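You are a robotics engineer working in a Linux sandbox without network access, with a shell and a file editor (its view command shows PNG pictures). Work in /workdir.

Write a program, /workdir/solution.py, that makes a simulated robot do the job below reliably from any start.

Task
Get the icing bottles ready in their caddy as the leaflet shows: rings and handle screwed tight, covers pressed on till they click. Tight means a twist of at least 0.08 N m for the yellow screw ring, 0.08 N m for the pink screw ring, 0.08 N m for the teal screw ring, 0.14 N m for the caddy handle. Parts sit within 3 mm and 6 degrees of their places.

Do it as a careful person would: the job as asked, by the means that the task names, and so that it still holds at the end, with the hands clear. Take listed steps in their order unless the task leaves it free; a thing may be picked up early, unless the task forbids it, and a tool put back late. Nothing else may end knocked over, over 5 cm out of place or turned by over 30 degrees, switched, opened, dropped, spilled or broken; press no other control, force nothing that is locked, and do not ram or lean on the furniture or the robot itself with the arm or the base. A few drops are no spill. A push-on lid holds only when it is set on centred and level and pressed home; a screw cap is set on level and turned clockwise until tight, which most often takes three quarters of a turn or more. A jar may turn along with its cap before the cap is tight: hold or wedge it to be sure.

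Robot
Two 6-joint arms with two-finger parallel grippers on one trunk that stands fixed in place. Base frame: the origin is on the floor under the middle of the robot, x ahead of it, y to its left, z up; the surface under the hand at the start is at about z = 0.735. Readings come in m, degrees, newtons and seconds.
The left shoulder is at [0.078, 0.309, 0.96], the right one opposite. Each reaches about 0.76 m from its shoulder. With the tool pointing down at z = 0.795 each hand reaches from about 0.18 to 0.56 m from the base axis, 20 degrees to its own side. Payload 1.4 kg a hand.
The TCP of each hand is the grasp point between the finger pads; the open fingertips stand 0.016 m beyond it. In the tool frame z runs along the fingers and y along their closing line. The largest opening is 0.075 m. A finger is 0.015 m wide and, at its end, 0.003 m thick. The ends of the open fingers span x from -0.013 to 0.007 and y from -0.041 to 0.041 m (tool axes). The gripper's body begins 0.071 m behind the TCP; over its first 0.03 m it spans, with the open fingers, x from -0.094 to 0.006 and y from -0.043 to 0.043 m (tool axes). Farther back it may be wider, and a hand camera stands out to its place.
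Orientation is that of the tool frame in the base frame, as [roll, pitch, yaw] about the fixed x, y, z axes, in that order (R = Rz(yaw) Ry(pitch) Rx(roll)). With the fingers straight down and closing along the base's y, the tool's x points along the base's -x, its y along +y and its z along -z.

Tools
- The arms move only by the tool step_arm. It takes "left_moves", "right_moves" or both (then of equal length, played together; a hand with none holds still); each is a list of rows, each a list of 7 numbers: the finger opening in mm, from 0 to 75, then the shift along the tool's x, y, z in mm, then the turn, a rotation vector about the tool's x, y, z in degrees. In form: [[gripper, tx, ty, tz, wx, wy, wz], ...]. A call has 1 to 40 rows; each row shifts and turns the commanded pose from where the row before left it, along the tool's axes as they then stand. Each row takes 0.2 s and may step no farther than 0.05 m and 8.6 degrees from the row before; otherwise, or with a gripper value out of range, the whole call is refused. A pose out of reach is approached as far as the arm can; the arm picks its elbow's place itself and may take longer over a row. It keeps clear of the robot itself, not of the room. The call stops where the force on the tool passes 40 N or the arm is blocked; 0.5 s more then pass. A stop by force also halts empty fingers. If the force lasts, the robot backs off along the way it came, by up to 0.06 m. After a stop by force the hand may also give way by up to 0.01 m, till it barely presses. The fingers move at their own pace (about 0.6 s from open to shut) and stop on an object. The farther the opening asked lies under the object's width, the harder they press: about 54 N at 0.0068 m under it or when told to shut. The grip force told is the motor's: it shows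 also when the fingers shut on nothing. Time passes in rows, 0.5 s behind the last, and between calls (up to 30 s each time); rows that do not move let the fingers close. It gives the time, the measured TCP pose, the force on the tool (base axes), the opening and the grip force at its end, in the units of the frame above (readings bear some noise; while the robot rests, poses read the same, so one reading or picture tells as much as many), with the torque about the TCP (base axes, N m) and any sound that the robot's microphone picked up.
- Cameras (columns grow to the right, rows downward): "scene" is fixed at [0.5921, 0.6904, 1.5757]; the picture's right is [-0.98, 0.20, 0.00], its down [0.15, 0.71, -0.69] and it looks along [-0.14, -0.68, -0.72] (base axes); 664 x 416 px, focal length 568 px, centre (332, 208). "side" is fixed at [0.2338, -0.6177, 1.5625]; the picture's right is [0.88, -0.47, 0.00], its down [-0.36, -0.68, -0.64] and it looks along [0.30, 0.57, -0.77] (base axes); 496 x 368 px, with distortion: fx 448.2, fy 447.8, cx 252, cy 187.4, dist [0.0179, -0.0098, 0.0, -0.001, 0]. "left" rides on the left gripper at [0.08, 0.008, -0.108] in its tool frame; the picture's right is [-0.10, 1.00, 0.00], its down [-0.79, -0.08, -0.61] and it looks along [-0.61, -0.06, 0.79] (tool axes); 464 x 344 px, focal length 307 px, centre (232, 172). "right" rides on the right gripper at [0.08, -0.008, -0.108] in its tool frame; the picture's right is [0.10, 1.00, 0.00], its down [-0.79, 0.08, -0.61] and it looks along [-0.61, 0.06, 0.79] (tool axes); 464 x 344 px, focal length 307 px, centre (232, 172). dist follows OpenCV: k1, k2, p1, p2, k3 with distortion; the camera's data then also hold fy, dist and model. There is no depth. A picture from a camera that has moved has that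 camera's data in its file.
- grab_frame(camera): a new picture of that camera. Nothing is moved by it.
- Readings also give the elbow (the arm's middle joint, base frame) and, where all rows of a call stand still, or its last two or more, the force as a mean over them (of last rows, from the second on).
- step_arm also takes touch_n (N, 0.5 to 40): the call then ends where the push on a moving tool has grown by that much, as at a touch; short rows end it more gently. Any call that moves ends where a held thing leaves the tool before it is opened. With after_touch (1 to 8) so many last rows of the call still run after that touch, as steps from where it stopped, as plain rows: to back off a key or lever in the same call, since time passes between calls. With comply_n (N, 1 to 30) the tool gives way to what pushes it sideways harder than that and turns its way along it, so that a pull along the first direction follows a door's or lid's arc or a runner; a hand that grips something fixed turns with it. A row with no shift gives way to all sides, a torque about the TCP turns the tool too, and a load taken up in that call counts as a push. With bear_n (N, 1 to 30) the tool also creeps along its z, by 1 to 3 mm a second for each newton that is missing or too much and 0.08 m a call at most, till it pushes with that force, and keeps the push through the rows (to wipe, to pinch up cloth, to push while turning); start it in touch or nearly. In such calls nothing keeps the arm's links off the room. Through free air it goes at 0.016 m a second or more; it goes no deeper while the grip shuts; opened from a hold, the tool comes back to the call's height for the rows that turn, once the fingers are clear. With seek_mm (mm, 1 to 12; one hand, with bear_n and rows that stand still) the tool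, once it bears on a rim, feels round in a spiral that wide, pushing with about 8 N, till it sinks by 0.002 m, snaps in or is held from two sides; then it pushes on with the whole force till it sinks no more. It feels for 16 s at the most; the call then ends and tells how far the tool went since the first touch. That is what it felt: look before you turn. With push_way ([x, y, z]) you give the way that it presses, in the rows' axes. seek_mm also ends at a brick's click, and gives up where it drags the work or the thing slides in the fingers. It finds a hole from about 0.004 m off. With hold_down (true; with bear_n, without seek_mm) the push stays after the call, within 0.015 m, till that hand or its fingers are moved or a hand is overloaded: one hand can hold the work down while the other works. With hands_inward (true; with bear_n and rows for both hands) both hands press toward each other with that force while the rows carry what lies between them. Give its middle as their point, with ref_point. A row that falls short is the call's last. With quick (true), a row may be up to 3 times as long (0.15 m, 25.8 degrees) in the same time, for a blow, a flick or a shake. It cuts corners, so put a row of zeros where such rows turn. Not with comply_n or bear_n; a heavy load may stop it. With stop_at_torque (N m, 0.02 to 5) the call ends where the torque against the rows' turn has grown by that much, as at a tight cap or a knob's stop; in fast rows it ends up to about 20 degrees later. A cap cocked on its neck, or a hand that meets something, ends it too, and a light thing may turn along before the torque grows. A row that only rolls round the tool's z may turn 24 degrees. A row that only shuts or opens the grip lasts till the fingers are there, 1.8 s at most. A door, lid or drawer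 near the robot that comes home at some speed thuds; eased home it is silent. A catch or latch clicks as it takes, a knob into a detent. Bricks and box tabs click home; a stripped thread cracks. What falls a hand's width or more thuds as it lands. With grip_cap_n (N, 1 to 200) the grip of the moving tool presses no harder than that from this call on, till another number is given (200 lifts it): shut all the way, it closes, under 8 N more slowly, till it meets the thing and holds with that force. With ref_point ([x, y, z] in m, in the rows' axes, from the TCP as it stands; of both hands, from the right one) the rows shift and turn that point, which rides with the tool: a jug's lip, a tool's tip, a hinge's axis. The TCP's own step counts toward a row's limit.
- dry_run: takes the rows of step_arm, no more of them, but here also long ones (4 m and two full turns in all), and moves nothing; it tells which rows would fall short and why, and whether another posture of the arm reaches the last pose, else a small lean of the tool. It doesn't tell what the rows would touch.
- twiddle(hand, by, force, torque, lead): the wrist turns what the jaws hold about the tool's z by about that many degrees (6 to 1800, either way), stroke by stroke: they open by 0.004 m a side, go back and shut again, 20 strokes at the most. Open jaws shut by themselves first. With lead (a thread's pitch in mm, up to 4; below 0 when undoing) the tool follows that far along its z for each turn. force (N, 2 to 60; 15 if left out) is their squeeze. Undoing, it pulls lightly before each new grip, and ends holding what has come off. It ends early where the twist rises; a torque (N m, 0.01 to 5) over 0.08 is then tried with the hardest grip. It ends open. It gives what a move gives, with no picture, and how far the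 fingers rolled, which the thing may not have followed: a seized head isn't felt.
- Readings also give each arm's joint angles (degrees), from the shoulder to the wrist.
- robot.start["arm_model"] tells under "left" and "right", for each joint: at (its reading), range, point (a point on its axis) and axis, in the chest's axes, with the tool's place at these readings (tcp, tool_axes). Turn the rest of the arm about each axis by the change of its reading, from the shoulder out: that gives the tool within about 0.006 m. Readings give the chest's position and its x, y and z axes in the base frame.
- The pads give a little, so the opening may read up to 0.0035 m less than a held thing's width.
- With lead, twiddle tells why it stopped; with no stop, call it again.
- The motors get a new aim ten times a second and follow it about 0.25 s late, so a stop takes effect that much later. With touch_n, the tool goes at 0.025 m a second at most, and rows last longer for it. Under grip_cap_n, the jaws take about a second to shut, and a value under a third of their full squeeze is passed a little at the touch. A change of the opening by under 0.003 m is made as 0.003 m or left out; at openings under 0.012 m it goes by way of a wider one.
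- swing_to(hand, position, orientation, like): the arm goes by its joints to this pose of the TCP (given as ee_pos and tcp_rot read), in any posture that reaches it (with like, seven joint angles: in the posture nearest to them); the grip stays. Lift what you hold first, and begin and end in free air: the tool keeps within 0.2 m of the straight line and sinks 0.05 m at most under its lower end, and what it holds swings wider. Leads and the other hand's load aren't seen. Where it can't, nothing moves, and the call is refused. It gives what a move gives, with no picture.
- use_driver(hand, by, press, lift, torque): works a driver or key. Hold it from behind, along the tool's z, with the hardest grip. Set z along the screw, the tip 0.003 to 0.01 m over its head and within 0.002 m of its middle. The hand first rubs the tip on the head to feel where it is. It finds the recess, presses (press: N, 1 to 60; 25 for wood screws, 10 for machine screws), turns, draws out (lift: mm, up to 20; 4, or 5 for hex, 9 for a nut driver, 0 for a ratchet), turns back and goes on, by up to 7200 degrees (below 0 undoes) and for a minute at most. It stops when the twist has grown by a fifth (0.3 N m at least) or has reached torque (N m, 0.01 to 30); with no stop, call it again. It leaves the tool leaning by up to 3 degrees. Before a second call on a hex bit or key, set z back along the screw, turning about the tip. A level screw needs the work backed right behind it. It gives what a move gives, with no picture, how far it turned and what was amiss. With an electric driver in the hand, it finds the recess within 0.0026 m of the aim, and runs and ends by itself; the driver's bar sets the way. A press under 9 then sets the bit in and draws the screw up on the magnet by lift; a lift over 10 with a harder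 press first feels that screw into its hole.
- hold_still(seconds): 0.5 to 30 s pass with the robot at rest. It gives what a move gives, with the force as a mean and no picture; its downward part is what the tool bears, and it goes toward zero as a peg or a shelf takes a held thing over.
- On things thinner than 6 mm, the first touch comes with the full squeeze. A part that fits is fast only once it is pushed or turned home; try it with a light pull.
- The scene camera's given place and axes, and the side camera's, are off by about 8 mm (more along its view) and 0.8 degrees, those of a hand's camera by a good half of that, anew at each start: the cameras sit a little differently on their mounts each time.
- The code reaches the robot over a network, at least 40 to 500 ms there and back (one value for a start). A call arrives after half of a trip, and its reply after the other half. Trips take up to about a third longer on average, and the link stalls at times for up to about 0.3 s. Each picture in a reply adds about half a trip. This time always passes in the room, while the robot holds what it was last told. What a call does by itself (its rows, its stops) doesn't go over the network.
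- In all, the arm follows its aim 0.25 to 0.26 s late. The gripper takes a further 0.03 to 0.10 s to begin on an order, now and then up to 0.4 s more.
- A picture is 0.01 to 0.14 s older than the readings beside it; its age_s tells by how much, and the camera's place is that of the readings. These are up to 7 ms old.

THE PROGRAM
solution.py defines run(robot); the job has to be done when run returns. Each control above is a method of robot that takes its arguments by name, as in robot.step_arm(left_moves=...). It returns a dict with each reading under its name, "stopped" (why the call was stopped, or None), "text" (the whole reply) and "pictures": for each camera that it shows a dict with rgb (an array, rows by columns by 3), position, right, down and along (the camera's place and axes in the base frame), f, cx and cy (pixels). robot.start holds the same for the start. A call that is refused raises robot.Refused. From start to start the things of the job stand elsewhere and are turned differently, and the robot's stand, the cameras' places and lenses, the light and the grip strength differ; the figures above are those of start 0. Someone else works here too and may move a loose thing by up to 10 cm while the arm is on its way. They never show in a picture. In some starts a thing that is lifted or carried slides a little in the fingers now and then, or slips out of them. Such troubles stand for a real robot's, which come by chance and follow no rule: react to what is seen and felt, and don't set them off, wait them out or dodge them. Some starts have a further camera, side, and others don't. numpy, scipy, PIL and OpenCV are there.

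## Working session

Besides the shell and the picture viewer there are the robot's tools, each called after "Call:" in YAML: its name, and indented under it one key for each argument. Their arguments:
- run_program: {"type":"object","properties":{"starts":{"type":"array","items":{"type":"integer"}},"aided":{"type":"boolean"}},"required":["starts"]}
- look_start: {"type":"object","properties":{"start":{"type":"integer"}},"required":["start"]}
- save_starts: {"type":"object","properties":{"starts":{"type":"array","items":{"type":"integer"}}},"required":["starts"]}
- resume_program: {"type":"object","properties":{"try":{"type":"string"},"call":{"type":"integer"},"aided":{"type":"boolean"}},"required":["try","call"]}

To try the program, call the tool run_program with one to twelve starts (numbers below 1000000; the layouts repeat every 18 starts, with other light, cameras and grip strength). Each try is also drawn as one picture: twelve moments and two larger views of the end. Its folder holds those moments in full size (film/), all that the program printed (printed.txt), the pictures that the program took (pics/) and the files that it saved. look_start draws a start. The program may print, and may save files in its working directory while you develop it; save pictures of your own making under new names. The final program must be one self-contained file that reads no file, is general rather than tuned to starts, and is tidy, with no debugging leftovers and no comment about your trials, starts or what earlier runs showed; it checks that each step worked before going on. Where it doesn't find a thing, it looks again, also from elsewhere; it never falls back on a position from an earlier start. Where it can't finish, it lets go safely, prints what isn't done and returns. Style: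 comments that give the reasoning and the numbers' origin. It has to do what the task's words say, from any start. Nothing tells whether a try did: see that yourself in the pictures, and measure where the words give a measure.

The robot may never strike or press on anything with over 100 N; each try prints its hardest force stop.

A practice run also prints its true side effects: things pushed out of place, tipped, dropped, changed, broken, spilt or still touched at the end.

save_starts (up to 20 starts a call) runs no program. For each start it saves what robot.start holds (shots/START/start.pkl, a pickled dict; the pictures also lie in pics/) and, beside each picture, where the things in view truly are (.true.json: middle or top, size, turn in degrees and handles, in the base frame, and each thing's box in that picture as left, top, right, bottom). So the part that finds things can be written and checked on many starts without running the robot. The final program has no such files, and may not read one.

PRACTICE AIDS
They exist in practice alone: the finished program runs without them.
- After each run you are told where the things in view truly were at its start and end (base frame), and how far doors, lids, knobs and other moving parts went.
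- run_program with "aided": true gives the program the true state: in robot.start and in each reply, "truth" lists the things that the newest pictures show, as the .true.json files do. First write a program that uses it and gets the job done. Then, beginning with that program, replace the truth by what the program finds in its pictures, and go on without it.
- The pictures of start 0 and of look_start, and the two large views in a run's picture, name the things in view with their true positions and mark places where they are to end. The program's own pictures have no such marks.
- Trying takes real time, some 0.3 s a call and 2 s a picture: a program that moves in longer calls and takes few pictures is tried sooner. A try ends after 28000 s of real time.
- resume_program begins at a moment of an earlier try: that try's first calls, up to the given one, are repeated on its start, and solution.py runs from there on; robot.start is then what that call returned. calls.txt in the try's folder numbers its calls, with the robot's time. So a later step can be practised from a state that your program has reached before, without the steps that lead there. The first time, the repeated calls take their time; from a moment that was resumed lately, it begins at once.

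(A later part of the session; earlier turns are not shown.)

```bash
cd /workdir && sed -n 260,490p src/i_work.py; cat src/j_job.py
```

```text
    lies = RESTS[part.kind][plan.rest][0][X, Z] > 0.5
    part.lay(shift(*part.T[:2, 3], TABLE_Z) @ turn(Z, bearing(part.T[:3, Z if lies else X])), plan.rest)
    arm.load = None
    open_fingers(arm)
    withdraw(arm, [part])
    if examine(room, [arm.snap()], [part])[part] < REFUTED:
        raise Lost(part)


def next_aside(room, seats):
    """The part to move into the open next, with its plan, or None. Two moves of a part are all that can help."""
    for arm in room.arms:
        if arm.load:
            return None if arm.load is seats[0].part else (arm.load, Plan(room, arm.load))
    for part in in_the_way(room, seats):
        if room.moved.count(part) < 2:
            with suppress(Trouble):
                return part, Plan(room, part)
    return None


def make_room(room, seats):
    """Move into the open whatever is in the way. A part that is held out of its turn goes there too."""
    for part, plan in iter(lambda: next_aside(room, seats), None):
        say('  aside', part.name, part.middle / MM, plan.then[:3, 3] / MM)
        if plan.arm.load:
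            room.moved.append(part)
            put_down(room, plan.arm, plan)
        else:
            pick_up(room, part, plan)


def fetch(room, seat):
    """Take a part, by way of the table if need be, until it is held in a way that suits its seat."""
    for _ in range(10):
        plan = Plan(room, seat.part, seat)
        if not plan.arm.load:
            pick_up(room, seat.part, plan)
        elif plan.rest is None:
            return plan
        else:
            put_down(room, plan.arm, plan)
    raise Trouble(f"the {seat.part.name} could not be turned into a fitting grip")


# ---------------------------------------------------------------- setting a part into its seat

# Where to aim (mm, ahead and to the left of the hand) on each try, in case the pictures are off in the same way each time.
AIMS = [(0, 0), (0, 0), (-1.5, 0), (1.5, 0), (0, 1.5), (0, -1.5)]


def lead_in(room, arm, seat, planned, heading):
    """The tilted pose relative to the upright one, and the slide toward the wall, in the direction that suits the arm."""
    if seat.part.kind not in LEAD_IN:
        return np.eye(4), np.eye(4)
    leads, slides = seat.leads(planned)
    widths, posts = np.full(len(leads), arm.width), room.posts([seat.part] + seat.stack)
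    as_held, as_planned = (pose_costs(arm, seat.T @ shift(0, 0, seat.rim) @ leads @ hold, widths, posts, 0.015)
                           for hold in (inv(arm.in_hand), planned))
    # On meeting something a leaning hand gives way forward, which helps a slide that goes forward too.
    forward = (turn(Z, -heading) @ slides)[:, X, 3] * (seat.part.kind != "bottle")
    best = (np.minimum(as_held, as_planned + 10) - 300 * forward).argmin()
    say('  lead', best, as_held, as_planned)
    return leads[best], slides[best]


def hover(room, arm, seat, entry, views):
    """Set the held part just above the entry pose, as seen from several sides."""
    for last in (False, False, False, True):
        look_at_seat(room, arm, seat, views)
        off = step_of(inv(entry.T) @ arm.load.T)
        say('  over', off / U6)
        if last or norm(off[:2]) < 3 * MM and 3 * MM < off[Z] < 12 * MM and norm(off[3:]) < 1.5 * DEG:
            return
        arm.go(shift(0, 0, 7 * MM) @ entry.T @ inv(arm.in_hand), 0.3, learn=True)


def enter(room, arm, seat, aim, lead, slide, views):
    """Lower the part from where it hovers. Returns whether it got past the rim and down."""
    part, from_part = arm.load, inv(arm.in_hand)

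    def tool(level, pose=np.eye(4)):
        return seat.T @ aim @ shift(0, 0, level) @ pose @ from_part

    if seat.depth > seat.rim:
        # The nozzle's cone leads the way.
        arm.go(tool(seat.rim + 6 * MM), 0.15, learn=True)
    elif part.kind != "bottle":
        foot = arm.in_hand[:3, 3]
        arm.line_up(tool(seat.rim - MM, lead), foot, 0.5 * MM)
        arm.drop(tool(seat.rim - 3 * MM, lead), foot)
        say('  dropped', step_of(inv(seat.T @ shift(0, 0, seat.rim) @ lead) @ part.T) / U6, arm.force, tstr(arm.robot, part, True))
    if part.kind in LEAD_IN:
        if part.kind == "bottle":
            arm.go([tool(seat.rim + 2 * MM, lead), tool(seat.rim - 4 * MM, lead)], 0.1)
        arm.go([tool(seat.rim - 5 * MM, slide @ slide @ lead), tool(max(seat.rim - 11 * MM, -MM), slide)], 0.15)
        say('  slid', step_of(inv(seat.T) @ part.T) / U6, arm.force, tstr(arm.robot, part, True))
        if (part.T - seat.T)[Z, 3] > seat.rim - 1.5 * MM:
            return False
    arm.go(tool(-2 * MM), 0.1)
    arm.press(3)
    say('  entered', step_of(inv(seat.T) @ part.T) / U6, arm.force, tstr(arm.robot, part, True))
    loosen(arm)
    look_at_seat(room, arm, seat, views)
    off = step_of(inv(seat.T) @ part.T)
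    say('  seen', off / U6)
    # A part that has missed stands on the rim, or on the tip of the nozzle, far higher than these limits.
    return off[Z] < {"ring": 6 * MM, "cover": 6 * MM}.get(part.kind, seat.rim * 0.55) and norm(off[:2]) < 7 * MM


def insert(room, seat, plan):
    """Carry the held part to its seat and set it in. The fingers stay shut."""
    arm, part = plan.arm, seat.part
    seat.local = seat.local @ turn(Z, bearing((inv(seat.T) @ plan.then)[:3, X]))
    planned, meant = inv(seat.T) @ plan.tool, seat.T
    heading = bearing(planned[:3, Y]) - math.pi / 2
    lead, slide = lead_in(room, arm, seat, planned, heading)
    entry = Frame(shift(0, 0, seat.depth) @ lead, seat)
    path = np.vstack([above(arm, plan.tool, seat.depth + 0.06)[::2], above(arm, entry.T @ inv(arm.in_hand), 0.018)])
    room.make_way(arm, path)
    room.travel(arm, path[-1])
    arm.set_fingers(0, grip_cap_n=SQUEEZE[part.kind][1])
    # What has to show is the part's foot and what it goes on. For what the nozzle's cone guides, one view mostly does.
    points = np.vstack([apply(seat.T, UP * seat.depth), apply(part.T, UP * np.array([[2], [8], [16]]) * MM)])
    for attempt, (ahead, left) in enumerate(np.multiply(AIMS, MM)):
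        views = lookouts(room, arm, seat, points, path, 1 if seat.depth > seat.rim and not attempt else 2)
        hover(room, arm, seat, entry, views)
        if enter(room, arm, seat, turn(Z, heading) @ shift(ahead, left) @ turn(Z, -heading), lead, slide, views):
            part.attach(seat, np.eye(4), 0.6, (0.7, 0.7, 1.5 * (part.kind == "bottle")))
            arm.load, seat.turned, seat.pushed, seat.fast = None, 0.0, 0.0, not seat.thread and part.kind != "cover"
            return
        say('  NO ENTRY')
        arm.partner.bad_goals += list(views)
        short = (part.T - entry.T)[Z, 3]
        rise(arm, 0.008 - short)
        loosen(arm)
        # If the part never got down to the rim the posture is at fault, and if the caddy gives way the hand is pushing
        # on something. Aiming anew helps with neither.
        if short > 5 * MM or is_shaky(arm) or norm((seat.T - meant)[:2, 3]) > 6 * MM:
            break
    raise Trouble(f"the {part.name} did not go in")


# ---------------------------------------------------------------- screwing and pressing

# With this squeeze (N) the pads slip at about 0.3 N m: over twice what is asked, and under the 0.4 N m that turns the caddy.
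TWIST_SQUEEZE = {"ring": 15, "handle": 22}
# A running thread reads as up to 0.12 N m, one at its end as 0.2 to 0.4, or as less while the pads creep.
RUNNING, TIGHT = 0.125, 0.16
# A thread goes from running to the pads' slip within about 30 degrees, so two such bits take it all the way.
BIT = 20 * DEG
# A cover clicks at 20 to 25 N.
PRESSES = (22, 26, 30, 34)


def regrip(room, seat):
    """Put open fingers round a part in its seat, where the hand can turn it farthest with ease. Returns arm, hold and angle."""
    part = seat.part
    along, width, pad = GRIPS[part.kind][0]
    headings, options = np.arange(180, -180, -5) * DEG, []
    posts, grip_point = room.posts([part] + seat.stack), apply(part.T, UP * along * MM)
    for arm in room.arms:
        for lean in np.arange(0, 61, 5) * DEG:
            tools = shift(*grip_point) @ leaning(headings, lean) @ shift(*np.multiply(pad, -MM))
            cost = pose_costs(arm, tools, np.full(len(tools), width * MM), posts, 0.02)
            for steps in (6, 10, 14, 18, 24, 30) if seat.thread else (1,):
                worst = np.lib.stride_tricks.sliding_window_view(cost, steps + 1).max(1)
                options.append((worst.min() + 30 / steps, arm, tools[worst.argmin()], steps * 5 * DEG))
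    cost, arm, tool, angle = min(options, key=lambda option: option[0])
    say('  regrip', arm.hand, 'lean %.0f angle %.0f cost %.1f' % (np.arccos(-tool[Z, Z]) / DEG, angle / DEG, cost))
    if np.isinf(cost):
        raise Trouble(f"no way was found to grip the {part.name} in its place")
    room.make_way(arm, arm.chain.ik(about(part, np.linspace(0, angle, 8)) @ tool))
    return arm, reach_for(room, arm, part, tool, width * MM, seat.stack), angle


def stroke(arm, seat, angle):
    """Turn the gripped part by an angle, or until it is tight. Near the thread's end it goes in short bits.

    It counts as tight once the hand has gone on for two such bits against a hard twist. Pads that slip creep off
    the part, so the stroke ends when they begin to.
    """
    part, start, done, creeping = seat.part, arm.T, 0.0, False
    while done < angle - DEG and not seat.fast and not creeping:
        bit = min(angle - done, BIT if seat.pushed else max(BIT, seat.thread - 2 * BIT - seat.turned))
        turns = about(part, np.linspace(done, done + bit, 2 + int(bit / (5 * DEG)))[1:])
        goals = shift(0, 0, (arm.T - start)[Z, 3]) @ turns @ start
        if not arm.go(goals, 0.8, bear=2):
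            raise Trouble(f"turning the {part.name} was stopped: {arm.reply['stopped']}")
        done, seat.turned = done + bit, seat.turned + bit
        part.local = part.prior = shift(*part.local[:2, 3], -seat.travel * min(1, seat.turned / seat.thread))
        # The twist shows in the wrist's torque, and in how far the soft wrist trails: 0.15 N m a degree.
        trail = step_of(arm.T @ inv(goals[-1]))[5]
        twist = (arm.reply[arm.hand + "_wrist_torque"][Z] + 0.15 * trail / DEG) / 2
        say('   turn %.0f trail %.1f M %.2f twist %.2f' % (seat.turned / DEG, trail / DEG, arm.reply[arm.hand + "_wrist_torque"][Z], twist), (goals[-1] - arm.T)[:3, 3] / MM, tstr(arm.robot, part, True), tstr(arm.robot, seat.parent, True)[-17:], arm.reply.get('heard') or '')
        creeping = (seat.pushed or twist > RUNNING) and norm((goals[-1] - arm.T)[:2, 3]) > 2.7 * MM
        seat.pushed = seat.pushed + min(bit, BIT) if twist > TIGHT or creeping else seat.pushed * (twist > RUNNING)
        seat.fast = seat.pushed > 1.7 * BIT
    arm.drive([arm.q])
    return done


def screw(room, seat):
    """Turn a part stroke by stroke, gripping it anew each time, until it is tight. Returns the arm that did it."""
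    part = seat.part
    arm, hold, angle = regrip(room, seat)
    give_up = max(seat.turned, seat.thread) + 400 * DEG
    while not seat.fast:
        if seat.turned > give_up or not grip(arm, GRIPS[part.kind][0][1] * MM, TWIST_SQUEEZE[part.kind]):
            raise Trouble(f"the {part.name} did not come tight")
        done = stroke(arm, seat, angle)
        open_fingers(arm)
        if not seat.fast:
            arm.go(about(part, np.linspace(done, 0, 16)[1:]) @ part.T @ hold, 1.0, learn=True)
    return arm


def press_home(arm, seat, forces):
    """Press the gripped cover down, harder each time, until it clicks. That is done by friction, so with the hardest grip."""
    if not grip(arm, GRIPS["cover"][0][1] * MM, HARDEST):
        return
    start = arm.T
    for force in forces:
        arm.press(force)
        say('   press', force, (arm.T - start)[:3, 3] / MM, step_of(arm.T @ inv(start))[3:] / DEG, tstr(arm.robot, seat.part, True), arm.reply.get('heard'), arm.reply['stopped'])
        seat.fast = any(word in str(arm.reply.get("heard")) for word in ("snap", "click"))
        if seat.fast or arm.stopped:
            break
        arm.go(shift(0, 0, (arm.T - start)[Z, 3]) @ start, 0.1)


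# ---------------------------------------------------------------- the job

def inspect(room, seat, arm=None):
    """Check from two sides, in doubt from more, that a part sits in its seat. One that doesn't is noted as loose."""
    part = seat.part
    arm = arm or min(room.arms, key=lambda arm: norm(arm.T[:3, 3] - part.middle))
    meant, play = shift(*part.local[:2, 3], -seat.travel) if seat.thread and seat.fast else part.local, part.sigma
    points = apply(part.T, UP * part.length * np.array([[0.5], [0.7], [0.9]]))
    # Rings and covers hide much of what tells them from the things beneath, and one that came fast is surely there.
    least = BORNE_OUT if part.kind in ("bottle", "nozzle", "brush") else 0 if seat.fast else REFUTED
    for count in (1, 2):
        views = lookouts(room, arm, seat, points, arm.q[None], count)
        part.local = meant
        part.expect(3, (4, 4, 4 * (part.kind == "bottle")))
        try:
            support, seen = look_at_seat(room, arm, seat, views), part.T
        finally:
            off = step_of(inv(meant) @ part.local)
            part.local, part.prior, part.sigma = meant, meant, play
        say('  final', off / U6, '%.2f' % support, tstr(arm.robot, part, True))
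        # These limits are the task's 3 mm and 6 degrees plus the fit's own error; a part that is in can't be off by so much.
        if support >= least and off[Z] < 4 * MM and norm(off[:2]) < 4 * MM and norm(off[3:]) < 9 * DEG:
            return
        arm.partner.bad_goals.append(views[0])
    if support < least or not seat.thread and part.kind != "cover":
        part.attach(Frame(seen), np.eye(4), 1, (2, 2, 0))
        raise Lost(part) if support < least else Trouble(f"the {part.name} sits askew")
    if seat.thread and seat.turned < seat.thread - 200 * DEG and seat.fast:
        seat.pushed, seat.fast = 0.0, False
        raise Trouble(f"the {part.name} stopped short of its thread's end")


def mount(room, seat):
    """Put one part into its seat and make it fast, going on from however far that has got."""
    part, arm = seat.part, None
    if not seat.filled:
        plan = fetch(room, seat)
        arm = plan.arm
        insert(room, seat, plan)
        if seat.thread:
            room.make_way(arm, arm.joints_for(about(part, np.linspace(0, FIRST_STROKE, 4)) @ arm.T))
            stroke(arm, seat, FIRST_STROKE)
        elif not seat.fast:
            # The carrying grip may lean, and then slides under the harder presses.
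            press_home(arm, seat, PRESSES[:2])
        open_fingers(arm)
        withdraw(arm, [part] + seat.stack)
    if not seat.fast:
        if seat.thread:
            arm = screw(room, seat)
        else:
            arm = regrip(room, seat)[0]
            press_home(arm, seat, PRESSES)
            open_fingers(arm)
        withdraw(arm, [part] + seat.stack)
    if not seat.fast:
        raise Trouble(f"the {part.name} did not click")
    inspect(room, seat, arm)


def check_hands(room):
    """Feel whether each hand still has its part, and open one that is shut on something else. Returns the parts dropped."""
    dropped = []
    for arm in room.arms:
        if arm.load:
            arm.set_fingers(0)
            if arm.width < arm.load_width - 5 * MM:
                part, arm.load = arm.load, None
                dropped.append(part.lay(shift(*part.middle[:2], TABLE_Z), 0))
        if not arm.load and arm.opening == 0 and arm.width > 3 * MM:
            open_fingers(arm)
    return dropped


def recover(room, trouble):
    """After a trouble: shun the postures that it came in, and find what has gone missing."""
    for arm in room.arms:
        if arm.goal is not None:
            arm.bad_goals.append(arm.goal)
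        arm.goal = None
    lost = check_hands(room)
    if isinstance(trouble, Lost) and trouble.part not in lost:
        lost.append(trouble.part)
    for part in lost:
        if isinstance(part.parent, Seat):
            inspect(room, part.parent)
        else:
            find_again(room, part)


def persist(room, seats):
    """Mount the first of the parts that are still to go, trying anew after each trouble."""
    trouble = None
    for arm in room.arms:
        arm.goal, arm.bad_goals = None, []
    for _ in range(10):
        try:
            if trouble:
                recover(room, trouble)
            make_room(room, seats)
            return mount(room, seats[0])
        except Trouble as new_trouble:
            trouble = new_trouble
            say('TROUBLE', trouble, [a.reply['stopped'] for a in room.arms], tstr(room.arms[0].robot, seats[0].part, True))
    raise trouble


def stand_down(room):
    """Set down what is still held, and take both hands clear of the work."""
    for arm in room.arms:
        for _ in range(3):
            try:
                check_hands(room)
                if arm.load:
                    put_down(room, arm, Plan(room, arm.load))
                room.travel(arm, room.home(arm))
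                break
            except Trouble as trouble:
                print(f"While taking the {arm.hand} hand away: {trouble}.")


def run(robot):
    room, seats = Room(robot), None
    try:
        missing = survey(room)
        if missing:
            raise Trouble("not found: " + ", ".join(missing))
        seats = seats_in_order(room.parts)
        while seats:
            say_step(room, seats)
            persist(room, seats)
            seats.pop(0)
        print("Done: every part is in its place, screwed tight or clicked on.")
    except Exception as error:
        # Whatever ended the job, the hands still have to let go and get clear.
        say(_tb.format_exc())
        print(f"Not done: {', '.join(seat.part.name for seat in seats) if seats else 'any of the job'}; {error}.")
    stand_down(room)
```

```bash
cd /workdir && cat src/e_parts.py src/f_find.py
```

```text
# ---------------------------------------------------------------- the parts

# Sizes (mm) come from outlines fitted to close pictures. Each part's z runs along its axis, from the face it sits on.
# The leaflet's view from above gives the pockets' colours, with the brush's hole toward -y.
POCKETS = {"pink": (0, 52), "yellow": (-45.03, -26), "teal": (45.03, -26)}
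BRUSH_HOLE = (0, -68)
# The caddy is a disc on 3 mm feet; its pockets are 22 mm deep.
CADDY_TOP, POCKET_FLOOR = 30, 8


def shape_of(kind, colour):
    """The pieces that make up a part."""
    if kind == "caddy":
        return ([Piece(lathe([(94, 3), (94, CADDY_TOP)], 72), "brown"),
                 Piece(lathe([(6.4, CADDY_TOP - 0.3)], 20, BRUSH_HOLE), "dark", UP),
                 Piece(lathe([(3.7, CADDY_TOP), (3.7, 41), (3, 42)], 12), "any")]
                + [Piece(octagons([(22.8, 3.3, CADDY_TOP - 0.3)], at), "any", UP) for at in POCKETS.values()])
    if kind == "bottle":
        return [Piece(octagons([(21, 4.5, 0), (21.9, 4.5, 1), (21.9, 4.5, 73.5), (19.5, 5, 77.5), (14, 4, 81)]), colour),
                Piece(lathe([(11.9, 81), (11.9, 93.8)], 24), "white"),
                Piece(lathe([(7.6, 92.5), (7.3, 99), (6.4, 102)], 20), "any")]
    if kind == "nozzle":
        return [Piece(lathe([(10.85, 0), (10.85, 0.8)], 24), "any"),
                Piece(lathe([(9.1, 0.3), (9, 14), (5.95, 24.5), (2.4, 33.7)], 24), "any")]
    if kind == "ring":
        return [Piece(lathe([(16.2, 0), (16.2, 15.5), (15.6, 16)], 28), colour), Piece(lathe([(9.45, 16)], 20), "any", UP),
                Piece(lathe([(13, 0)], 20), "any", -UP)]
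    if kind == "cover":
        return [Piece(lathe([(12.15, 0), (12.15, 13.6), (8.6, 29.4), (6.5, 31)], 24), "white"),
                Piece(lathe([(10, 0)], 20), "dark", -UP)]
    if kind == "handle":
        return [Piece(lathe([(7.95, 0), (7.95, 19.5), (5.95, 24)], 16), "any"),
                Piece(lathe([(5.95, 5), (5.95, 150)], 16), "any"),
                Piece(lathe([(9.6, 138.6), (14.9, 143.4), (14.9, 157), (10.7, 163)], 20), "brown")]
    return [Piece(lathe([(5.8, 0), (5.8, 67.4)], 16), "blue"), Piece(lathe([(5.7, 66.5), (5.7, 87.5)], 16), "any"),
            Piece(lathe([(4.8, 86.5), (5.6, 95), (3.2, 105), (1, 110.5)], 16), "any")]


def lying(height, tilt):
    """A rest with the middle of the foot so high (mm) and the axis so far from upright (deg)."""
    return shift(0, 0, height * MM) @ turn(Y, tilt * DEG)


# The ways each kind can rest on the table, the usual one first, with the turn about the vertical after which it looks the same.
STANDING = np.eye(4)
RESTS = {
    "caddy": [(STANDING, 360)],
    "bottle": [(STANDING, 90), (lying(22, 90), 360)],
    "nozzle": [(STANDING, 0), (lying(10.7, 98.5), 360)],
    "ring": [(STANDING, 0), (lying(16, 180), 0), (lying(16.2, 90), 360)],
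    "cover": [(lying(12.06, 97), 360), (STANDING, 0)],
    "handle": [(lying(7.95, 87.2), 360)],
    "brush": [(shift(0, 0, 5 * MM), 0), (lying(5.8, 90), 360)],
}


def marks_of(kind, colour):
    """Points on a part and what a picture shows there. The first group's patch of colour is what betrays the part."""
    marks = {
        "caddy": [("brown", lathe([(88, CADDY_TOP), (88, 7)], 10)), ("edge", lathe([(6.4, CADDY_TOP)], 6, BRUSH_HOLE)),
                  ("edge", [(x + a, y + b, CADDY_TOP) for x, y in POCKETS.values() for s in (-22.8, 22.8) for t in (-14, 0, 14)
                            for a, b in ((s, t), (t, s))])],
        "bottle": [(colour, octagons([(19.5, 4, 3), (19.5, 4, 70)])), ("white", lathe([(9, 90)], 4))],
        "nozzle": [("grey", lathe([(10, 0.8)], 10)), ("spot", [(0, 0, 33.5)])],
        "ring": [(colour, lathe([(14, 2), (14, 14)], 8))],
        "cover": [("white", lathe([(9.8, 4), (9.8, 13), (6, 28)], 6))],
        "handle": [("brown", lathe([(11.5, 143), (11.5, 157)], 6)), ("grey", lathe([(3, z) for z in range(4, 135, 16)], 2))],
        "brush": [("blue", lathe([(3, 36), (3, 50), (3, 63)], 4)), ("grey", lathe([(2, 75), (2, 95)], 3))],
    }[kind]
    return [(look, np.array(points, float) * MM) for look, points in marks]


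# What each kind weighs (N), from how far it pulls the arm down.
WEIGHTS = {"bottle": 2.0, "handle": 0.8}


class Part(Frame):
    """One thing of the job. Its parent is a spot on the table, the tool that holds it or the seat it sits in.

    rest is the number of its rest while it is on the table. fresh tells that it has only just been found.
    """

    def __init__(self, kind, colour=None):
        super().__init__(np.eye(4), None, shape_of(kind, colour))
        self.kind, self.colour, self.marks = kind, colour, marks_of(kind, colour)
        self.name, self.weight, self.rest = f"{colour} {kind}" if colour else kind, WEIGHTS.get(kind, 0), None
        self.fresh = False
        # Each solid piece as a cylinder about the axis: its lower end, upper end and radius.
        self.spans = np.array([(piece.corners[:, Z].min(), piece.corners[:, Z].max(), norm(piece.corners[:, :2]).max())
                               for piece in self.shape if piece.planes is not None])
        self.length, self.width = self.spans[:, 1].max(), 2 * self.spans[:, 2].max()
        self.balls = np.array([(0, 0, z, radius) for low, high, radius in self.spans
                               for z in np.linspace(low, high, 2 * math.ceil((high - low) / radius / 2) + 1)[1::2]])

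    @property
    def middle(self):
        return apply(self.T, UP * self.length / 2)

    @property
    def fallen(self):
        """Whether it is a bottle on its side."""
        return self.kind == "bottle" and self.rest == 1

    @property
    def posts(self):
        T, posts = self.T, []
        for low, high, radius in self.spans:
            a, b = apply(T, UP * low), apply(T, UP * high)
            inset = (b - a) * min(0.5, radius / (high - low) / 2)
            posts.append((*(a + inset)[:2], *(b - inset)[:2], radius, max(a[Z], b[Z]) + radius * norm(T[:2, Z])))
        return posts

    def attach(self, parent, local, mm=0, deg=0):
        """Let it go with a new parent, where fits may move it by so much."""
        self.parent, self.local, self.rest = parent, local, None
        self.shape = [piece for piece in self.shape if piece.look]
        self.expect(mm, deg)

    def shade(self):
        """Near the hand white turns grey or black and shiny blue turns grey, so from now on any edge counts."""
        for piece in self.shape:
            piece.look = "any" if piece.look in ("white", "blue") else piece.look

    def lay(self, spot, rest, mm=4.0):
        """Let it rest at a spot on the table, where fits may slide it and, unless it is round, turn it."""
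        local, period = RESTS[self.kind][rest]
        self.attach(Frame(spot, mm=(mm, mm, 0.3), deg=(0, 0, 2 * mm * (period > 0))), local)
        self.rest = rest
        if self.kind == "brush" and rest == 0:
            # The brush's stand hides its lowest 31 mm.
            self.shape.append(Piece(lathe([(18, -5), (18, 31)], 8), None))
        return self


# ---------------------------------------------------------------- finding parts in pictures

# The corners of the part of the table that the arms can reach.
WORK_AREA = np.array([(0.12, -0.62), (0.86, 0.62)])


def shows(pic, look, uv):
    """0 to 1: how much the picture has of a look at some pixels."""
    return pick(pic.map(look), uv) / 255 * ((uv > 0) & (uv < pic.size - 1)).all(-1)


def marks_seen(pic, part, poses):
    """For each of many poses, 0 to 1: how well the picture bears out the part's marks."""
    return np.mean([shows(pic, look, pic.project(apply(poses, points))[0]).mean(1) for look, points in part.marks], 0)


def patches(pic, part, rest):
    """Places on the table where a patch in the picture has the colour and about the size of the part."""
    look, points = part.marks[0]
    points = apply(RESTS[part.kind][rest][0], points)
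    size = norm(points[:, None] - points).max()
    mask = cv2.morphologyEx((pic.map(look) > 128).astype(np.uint8), cv2.MORPH_CLOSE, np.ones((3, 3)))
    _, _, stats, centres = cv2.connectedComponentsWithStats(mask)
    places = pic.on_level(centres, TABLE_Z + points[:, Z].mean())
    depth = pic.project(places)[1]
    span = stats[:, 2:4].max(1) * depth / pic.f / size
    good = ((stats[:, 4] >= 5) & (depth < 0.65) & (span > 0.35) & (span < 2.2)
            & (places[:, :2] > WORK_AREA[0]).all(1) & (places[:, :2] < WORK_AREA[1]).all(1))
    return places[good][in_sight(pic, places[good], pic.hiders)]


def guesses(pictures, part, rest, place):
    """The few spots near a place where the part's marks fit best, each turned in a clearly different way."""
    local, period = RESTS[part.kind][rest]
    points = apply(local, part.marks[0][1])
    centre = points.mean(0)
    far = max(norm((apply(local, marks) - centre)[:, :2]).max() for _, marks in part.marks)
    steps = np.linspace(-1, 1, 11) * (0.006 + 0.15 * norm(points - centre).max())
    x, y, yaw = grid(place[X] + steps, place[Y] + steps, np.arange(0, period * DEG + 1e-6, min(15 * DEG, 0.005 / far)))
    spots = shift(x, y, TABLE_Z) @ turn(Z, yaw) @ shift(*-centre[:2])
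    score = np.mean([marks_seen(pic, part, spots @ local) for pic in pictures], 0)
    enough, period = max(0.35, score.max() - 0.12), max(period, 1) * DEG
    for _ in range(4):
        best = score.argmax()
        if score[best] >= enough:
            yield spots[best]
        score = score * (np.abs(wrap(yaw - yaw[best], period)) > period / 9)


def proof(pic, part, support, others):
    """0 to 1: how well a picture agrees with the part's outline and with each of its marks, and shows the table round it."""
    P, N, _ = outline(pic, part, others)
    if len(P) < 16:
        return 0.0
    uv, depth = pic.project(apply(part.T, P))
    beyond = uv + N * np.maximum(4, 4 * MM * pic.f / depth)[:, None]
    bare = in_sight(pic, pic.on_level(beyond, TABLE_Z), [part] + list(others) + pic.hiders)
    ground = np.max([shows(pic, look, beyond) for look in ["table", "glare"] + ["brown"] * (part.kind == "brush")], 0)
    around = (ground[bare].sum() + 1) / (bare.sum() + 2)
    marks = [shows(pic, look, pic.project(apply(part.T, points))[0]).mean() + 0.05 for look, points in part.marks]
    return (support.mean() * np.prod(marks) ** (1 / len(marks))) ** 0.5 * around


def stands_free(pictures, part, others):
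    """0 to 1: whether the pictures together show bare table all round a part, as they don't round a bit of a big thing."""
    line = np.vstack([lathe([(radius + 7 * MM, TABLE_Z)], 24, (x, y)) for x, y, _, radius in carried(part.T, part.balls)])
    posts = [post for each in [part] + list(others) for post in each.posts]
    line = line[gap_to_posts(np.column_stack([line, 0 * line[:, X]])[:, None], posts) > 6 * MM]
    bare = np.max([shows(pic, "table", pic.project(line)[0]) for pic in pictures], 0)
    return min(1, (bare.sum() + 1) / (0.9 * len(bare) + 1)) ** 2


def candidates(pictures, kind, colour, others, rests=(0,)):
    """Every distinct thing in the pictures that might be such a part, as (proof, part), the best first."""
    found, probe = [], Part(kind, colour)
    for rest in rests:
        seen = [(pic, place) for pic in pictures for place in patches(pic, probe, rest)
                if not any(covers(other, place) for other in others)]
        seen.sort(key=lambda entry: norm(entry[0].eye - entry[1]))
        while seen:
            same = [norm(place - seen[0][1]) < 0.012 + 0.1 * probe.width for _, place in seen]
            group = [entry for entry, near in zip(seen, same) if near][:3]
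            seen = [entry for entry, near in zip(seen, same) if not near]
            for spot in guesses([pic for pic, _ in group], probe, rest, np.mean([place for _, place in group], 0)):
                part = Part(kind, colour).lay(spot, rest)
                fit([(pic, part) for pic, _ in group], others, (6, 3))
                views = [pic for pic in pictures if in_sight(pic, apply(part.T, part.marks[0][1]), pic.hiders).mean() > 0.5]
                pairs = [(pic, part) for pic in sorted(views, key=lambda pic: norm(pic.eye - part.middle))[:6]]
                proofs = [proof(pic, part, support, others) for (pic, _), support in zip(pairs, fit(pairs, others, (3,)))]
                free = stands_free(views, part, others) if views and kind not in ("caddy", "bottle", "brush") else 1
                found.append((free * np.mean(sorted(proofs)[-2:] or 0), part))
    distinct = []
    for score, part in sorted(found, key=lambda entry: -entry[0]):
        if all(norm(part.middle - old.middle) > 0.018 for _, old in distinct):
            distinct.append((score, part))
    return distinct


def covers(part, place):
    """Whether a place lies within the part's footprint. The brush's includes the near end of its stand."""
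    stand = 34 * MM * (part.kind == "brush" and part.rest == 0)
    return gap_to_posts(np.array([[place[X], place[Y], TABLE_Z, 0]]), part.posts) < stand
```

```bash
cd /workdir && cat src/g_survey.py
```

```text
# ---------------------------------------------------------------- getting to know the robot and the table

# How far each joint may be off its reading (deg). Together they turn the hand by the 2 to 6 degrees that the task states.
JOINT_ERRORS = np.radians([0.6, 0.5, 0.9, 1.8, 1.5, 2.5])
# The leaflet's parts besides the caddy: kind, colour and number. The plainest come first, as they rule out places for the rest.
KIT = ([("bottle", colour, 1) for colour in POCKETS] + [("brush", None, 1), ("handle", None, 1)]
       + [("ring", colour, 1) for colour in POCKETS] + [("cover", None, 3), ("nozzle", None, 3)])
# The least proof that counts as having found a part: over what glints and other things score, about half of a clear find.
ENOUGH = {"caddy": 0.3, "bottle": 0.2, "brush": 0.17, "handle": 0.25, "ring": 0.33, "cover": 0.33, "nozzle": 0.3}
# The corners of the part of the table that the cameras are pointed at; their pictures take in the rim round it.
SEARCH_AREA = (0.2, -0.5), (0.79, 0.51)
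# The mesh of the table's map.
CELL = 4 * MM


def cells_in(low, high, spacing):
    """A mesh of points on the table."""
    return np.column_stack(grid(np.arange(low[X], high[X], spacing), np.arange(low[Y], high[Y], spacing), TABLE_Z))


def in_order(arm, postures):
    """The postures, each time the one nearest to where the arm is."""
    postures = list(postures)
    while postures:
        yield postures.pop(int(np.argmin([np.abs(q - arm.q).max() for q in postures])))


def covering_views(room, cells, count, used=()):
    """For each free arm, postures whose pictures together show the cells well, each from several places and none as in used."""
    x, y, z, heading, lean = grid(np.arange(0.2, 0.6, 0.05), np.arange(-0.5, 0.51, 0.06), (0.95, 0.99, 1.04),
                                  np.arange(-75, 76, 25) * DEG, np.arange(-40, 21, 15) * DEG)
    options, cameras = [], []
    free = [arm for arm in room.arms if not arm.load]
    for arm in free:
        q = arm.chain.ik(shift(x, y, z) @ leaning(heading, lean))
        q = q[arm.chain.joint_room(q) > 5 * DEG]
        q = q[room.clearance(arm, q) > room.margin]
        options += [(arm, posture) for posture in q]
        cameras.append(arm.chain.fk(q) @ arm.camera.local)
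    cameras = np.vstack(cameras)
    eyes, Q = cameras[:, :3, 3], apply(inv(cameras), cells)
    u, v = np.moveaxis(Q[..., :2] / np.maximum(Q[..., 2:], MM) * 307, -1, 0)
    # Shut fingers hide a wedge that begins 40 pixels above the picture's middle.
    worth = (np.abs(u) < 210) & (np.abs(v) < 150) & (np.abs(u) > 0.66 * (v + 65))
    worth = worth * ramp(-norm(Q), -0.55, -0.3) * ramp((eyes[:, Z:] - TABLE_Z) / norm(Q), 0.4, 0.7)
    need, fresh, chosen = np.ones(len(cells)), np.ones(len(eyes)), []
    for eye in used:
        fresh *= 0.5 + 0.5 * ramp(norm(eyes - eye), 0.02, 0.08)
    for _ in range(count):
        best = (worth @ need ** 2 * fresh).argmax()
        need *= 1 - 0.5 * worth[best]
        fresh *= 0.4 + 0.6 * ramp(norm(eyes - eyes[best]), 0.02, 0.1)
        chosen.append(options[best])
    return {arm: [q for owner, q in chosen if owner is arm] for arm in free}


def look_over(room, cells, count, used=(), finger_pictures=None):
    """Pictures that show the cells. With finger_pictures, a few with the fingers apart are added to that list."""
    pictures = []
    for arm, postures in covering_views(room, cells, count, used).items():
        openings = [] if finger_pictures is None else [60 * MM, 12 * MM, 28 * MM, 44 * MM, FULL_OPENING]
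        for q in in_order(arm, postures):
            room.travel(arm, q)
            if openings:
                arm.set_fingers(openings.pop())
                finger_pictures.append((arm.snap(), arm.tool))
            if arm.opening > 0:
                arm.set_fingers(0)
            pictures.append(arm.snap())
    return pictures


def look_round(room, arm, target):
    """Seven pictures of a place from postures that differ as much as they can in every joint."""
    q, eyes = room.views(arm, target, 100, np.arange(0.24, 0.45, 0.03))
    distance = norm(eyes - target)
    zenith = np.arccos((eyes - target)[:, Z] / distance)
    chosen = []
    for _ in range(7):
        novelty = np.min([np.abs(q - old).sum(1) for old in chosen], 0) if chosen else -2 * zenith
        chosen.append(q[(3 * distance - 0.7 * novelty + 4 * np.maximum(zenith - 55 * DEG, 0)).argmin()])
    pictures = []
    for posture in in_order(arm, chosen):
        room.travel(arm, posture)
        pictures.append(arm.snap())
    return pictures


def caddy_in(pictures):
    """The caddy as the one picture that shows it best has it, or None."""
    found = [entry for pic in pictures for entry in candidates([pic], "caddy", None, [])[:1]]
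    score, caddy = max(found, key=lambda entry: entry[0], default=(0, None))
    return caddy if score > ENOUGH["caddy"] else None


def adjust(room, pairs, others, reaches):
    """Fit the arms' and cameras' errors together with the parts' places."""
    for arm in room.arms:
        arm.chain.sigma = JOINT_ERRORS
        arm.camera.expect(2, 0.4)
    support = fit(pairs + room.finger_pairs, others, reaches)
    for arm in room.arms:
        arm.chain.sigma = np.zeros(6)
        arm.camera.expect()
    return support[:len(pairs)]


def sighting(pic, caddy):
    """The pixel at which the caddy's middle truly shows, from the shift of its outline that best encloses brown."""
    P, N, K = outline(pic, caddy)
    uv, N = pic.project(apply(caddy.T, P[K == 0]))[0], N[K == 0]
    moves = np.column_stack(grid(*[np.arange(-100, 101, 4)] * 2))
    score = sum(np.sign(inset) * shows(pic, "brown", uv - inset * N + moves[:, None]).sum(1) for inset in (-12, -5, 5, 12))
    return pic.project(caddy.middle)[0] + moves[score.argmax()]


def adjust_roughly(room, views, caddy):
    """Bring the caddy's middle to where it shows. The joints may be off by more than a fit to edges can make up."""
    spot, seen = caddy.parent.local, np.array([sighting(pic, caddy) for pic in views])

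    def misses(errors):
        for arm, own in zip(room.arms, errors[2:].reshape(2, 6)):
            arm.chain.correct(own * JOINT_ERRORS - arm.chain.zero)
        caddy.parent.local = shift(*errors[:2] * 0.03) @ spot
        # A sighting is good to about 4 pixels, or else quite wrong.
        miss = (np.array([pic.project(caddy.middle)[0] for pic in views]) - seen) / 4
        return np.r_[(miss / (1 + norm(miss)[:, None] ** 2) ** 0.25).ravel(), errors]

    misses(least_squares(misses, np.zeros(14)).x)


def calibrate(room, pictures):
    """Find the caddy, and from it how each arm's joints are off. Returns the caddy and its pictures."""
    for _ in range(3):
        caddy = caddy_in(pictures[::-1][:30])
        # With no caddy in sight yet, the middle of the table is looked at from all sides.
        target = caddy.middle if caddy else np.r_[WORK_AREA.mean(0), TABLE_Z]
        views = [pic for arm in room.arms for pic in look_round(room, arm, target)]
        caddy, pictures = caddy_in(views), pictures + views
        if caddy:
            adjust_roughly(room, views, caddy)
            adjust_roughly(room, views, caddy)
            caddy = caddy_in(views)
        if caddy:
            caddy.parent.expect((30, 30, 0.3), (0, 0, 8))
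            support = adjust(room, [(pic, caddy) for pic in views], (), (20, 14, 10, 6, 6, 3, 2))
            # For each arm, most pictures have to bear the fit out well.
            if np.median(np.reshape([s.mean() if len(s) else 0 for s in support], (2, -1)), 1).min() > 0.27:
                caddy.parent.expect((4, 4, 0.3), (0, 0, 3))
                return caddy, views
    raise Trouble("the caddy was not found")


def best_views(pictures, part, others, count):
    """The nearest pictures that show a part."""
    seen = [pic for pic in pictures if in_sight(pic, part.middle[None], pic.hiders + [p for p in others if p is not part])[0]]
    return sorted(seen, key=lambda pic: norm(pic.eye - part.middle))[:count]


def find_kit(pictures, caddy):
    """The parts that the pictures show, the names of those they don't, and the places of finds that are in doubt."""
    parts, missing, doubtful = [caddy], [], []
    for kind, colour, count in KIT:
        # Things of another kit lie farther off, so of two likely finds the one nearer to the caddy is preferred.
        found = sorted(((score - max(0, norm(part.middle - caddy.middle) - 0.42), part)
                        for score, part in candidates(pictures, kind, colour, parts)), key=lambda entry: -entry[0])
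        scores = [score for score, _ in found] + [0] * (count + 1)
        if scores[count - 1] < 1.25 * max(ENOUGH[kind], scores[count]):
            doubtful += [part.middle for _, part in found[count - 1:count + 1]]
        say('  kit', kind, colour, ' '.join('%.2f' % s for s in scores[:count + 1]))
        taken = [part for score, part in found[:count] if score > ENOUGH[kind]]
        parts += taken
        missing += [Part(kind, colour).name] * (count - len(taken))
    return parts, missing, doubtful


def map_table(room, pictures):
    """Note where the table is free, and put posts where something stands that is no part of the job."""
    cells = cells_in(*WORK_AREA, CELL)
    shape = len(set(cells[:, X])), len(set(cells[:, Y]))
    bare = np.zeros(len(cells))
    for pic in pictures:
        uv, depth = pic.project(cells)
        bare = np.maximum(bare, shows(pic, "table", uv) * (depth > 0.1) * (depth < 0.7))
    posts = [post for part in room.parts if part.kind != "brush" for post in part.posts]
    under_parts = gap_to_posts(np.column_stack([cells, 0 * bare])[:, None], posts) < 10 * MM
    free = cv2.morphologyEx(((bare > 0.6) | under_parts).reshape(shape).astype(np.uint8), cv2.MORPH_CLOSE, np.ones((3, 3)))
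    _, labels, stats, _ = cv2.connectedComponentsWithStats(cv2.morphologyEx(free, cv2.MORPH_OPEN, np.ones((5, 5))))
    free = (labels == 1 + stats[1:, 4].argmax()).astype(np.uint8)
    room.free_table = CELL * cv2.distanceTransform(np.pad(free, 1), cv2.DIST_L2, 5)[1:-1, 1:-1]
    table = cv2.fillConvexPoly(0 * free, cv2.convexHull(cv2.findNonZero(np.uint8(room.free_table > 0.025))), 1)
    clutter = cv2.morphologyEx(cv2.dilate(table, np.ones((5, 5))) * (1 - free), cv2.MORPH_OPEN, np.ones((3, 3)))
    room.fixtures = []
    for contour in cv2.findContours(clutter, cv2.RETR_EXTERNAL, cv2.CHAIN_APPROX_SIMPLE)[0]:
        corners = WORK_AREA[0] + CELL * cv2.boxPoints(cv2.minAreaRect(contour))[:, ::-1]
        short, long = sorted(corners[[1, 3]] - corners[0], key=norm)
        middle, half = corners.mean(0), (long - unit(long) * norm(short) * 0.8) / 2
        # The leaflets lie behind the far wall. Of the rest the brush's stand is the tallest near the parts, at 36 mm.
        if middle[X] < 0.72:
            room.fixtures.append((*(middle - half), *(middle + half), norm(short) / 2 + CELL / 2, TABLE_Z + 0.038))


def survey(room):
    """Calibrate, find every part and map the table. Returns the names of the parts that weren't found."""
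    cells, room.finger_pairs = cells_in(*SEARCH_AREA, 0.03), []
    pictures = look_over(room, cells, 18, finger_pictures=room.finger_pairs)
    for arm in room.arms:
        own = [pic for pic in pictures if pic.frame.frame is arm.camera]
        arm.gain = white_balance(own)
        for pic in own:
            pic.gain = np.float32(arm.gain)
    fit(room.finger_pairs, reaches=(30, 20, 12, 8, 5, 3, 2))
    caddy, views = calibrate(room, pictures)
    pictures += views
    # What is missing or in doubt is looked for again, from places not yet used.
    for attempt in range(4):
        with held_fast(pic.frame.parent for pic in pictures):
            room.parts, missing, doubtful = find_kit(pictures, caddy)
        if attempt == 3 or not missing and (attempt or not doubtful):
            break
        if doubtful:
            pictures += look_over(room, np.array(doubtful), len(doubtful) + 2, [pic.eye for pic in pictures])
        if missing:
            pictures += look_over(room, cells, 10, [pic.eye for pic in pictures])
    pairs = [(pic, part) for part in room.parts for pic in best_views(pictures, part, room.parts, 14 if part is caddy else 5)]
    adjust(room, pairs, room.parts, (4, 3, 2))
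    map_table(room, pictures)
    room.margin = 25 * MM
    return missing
```

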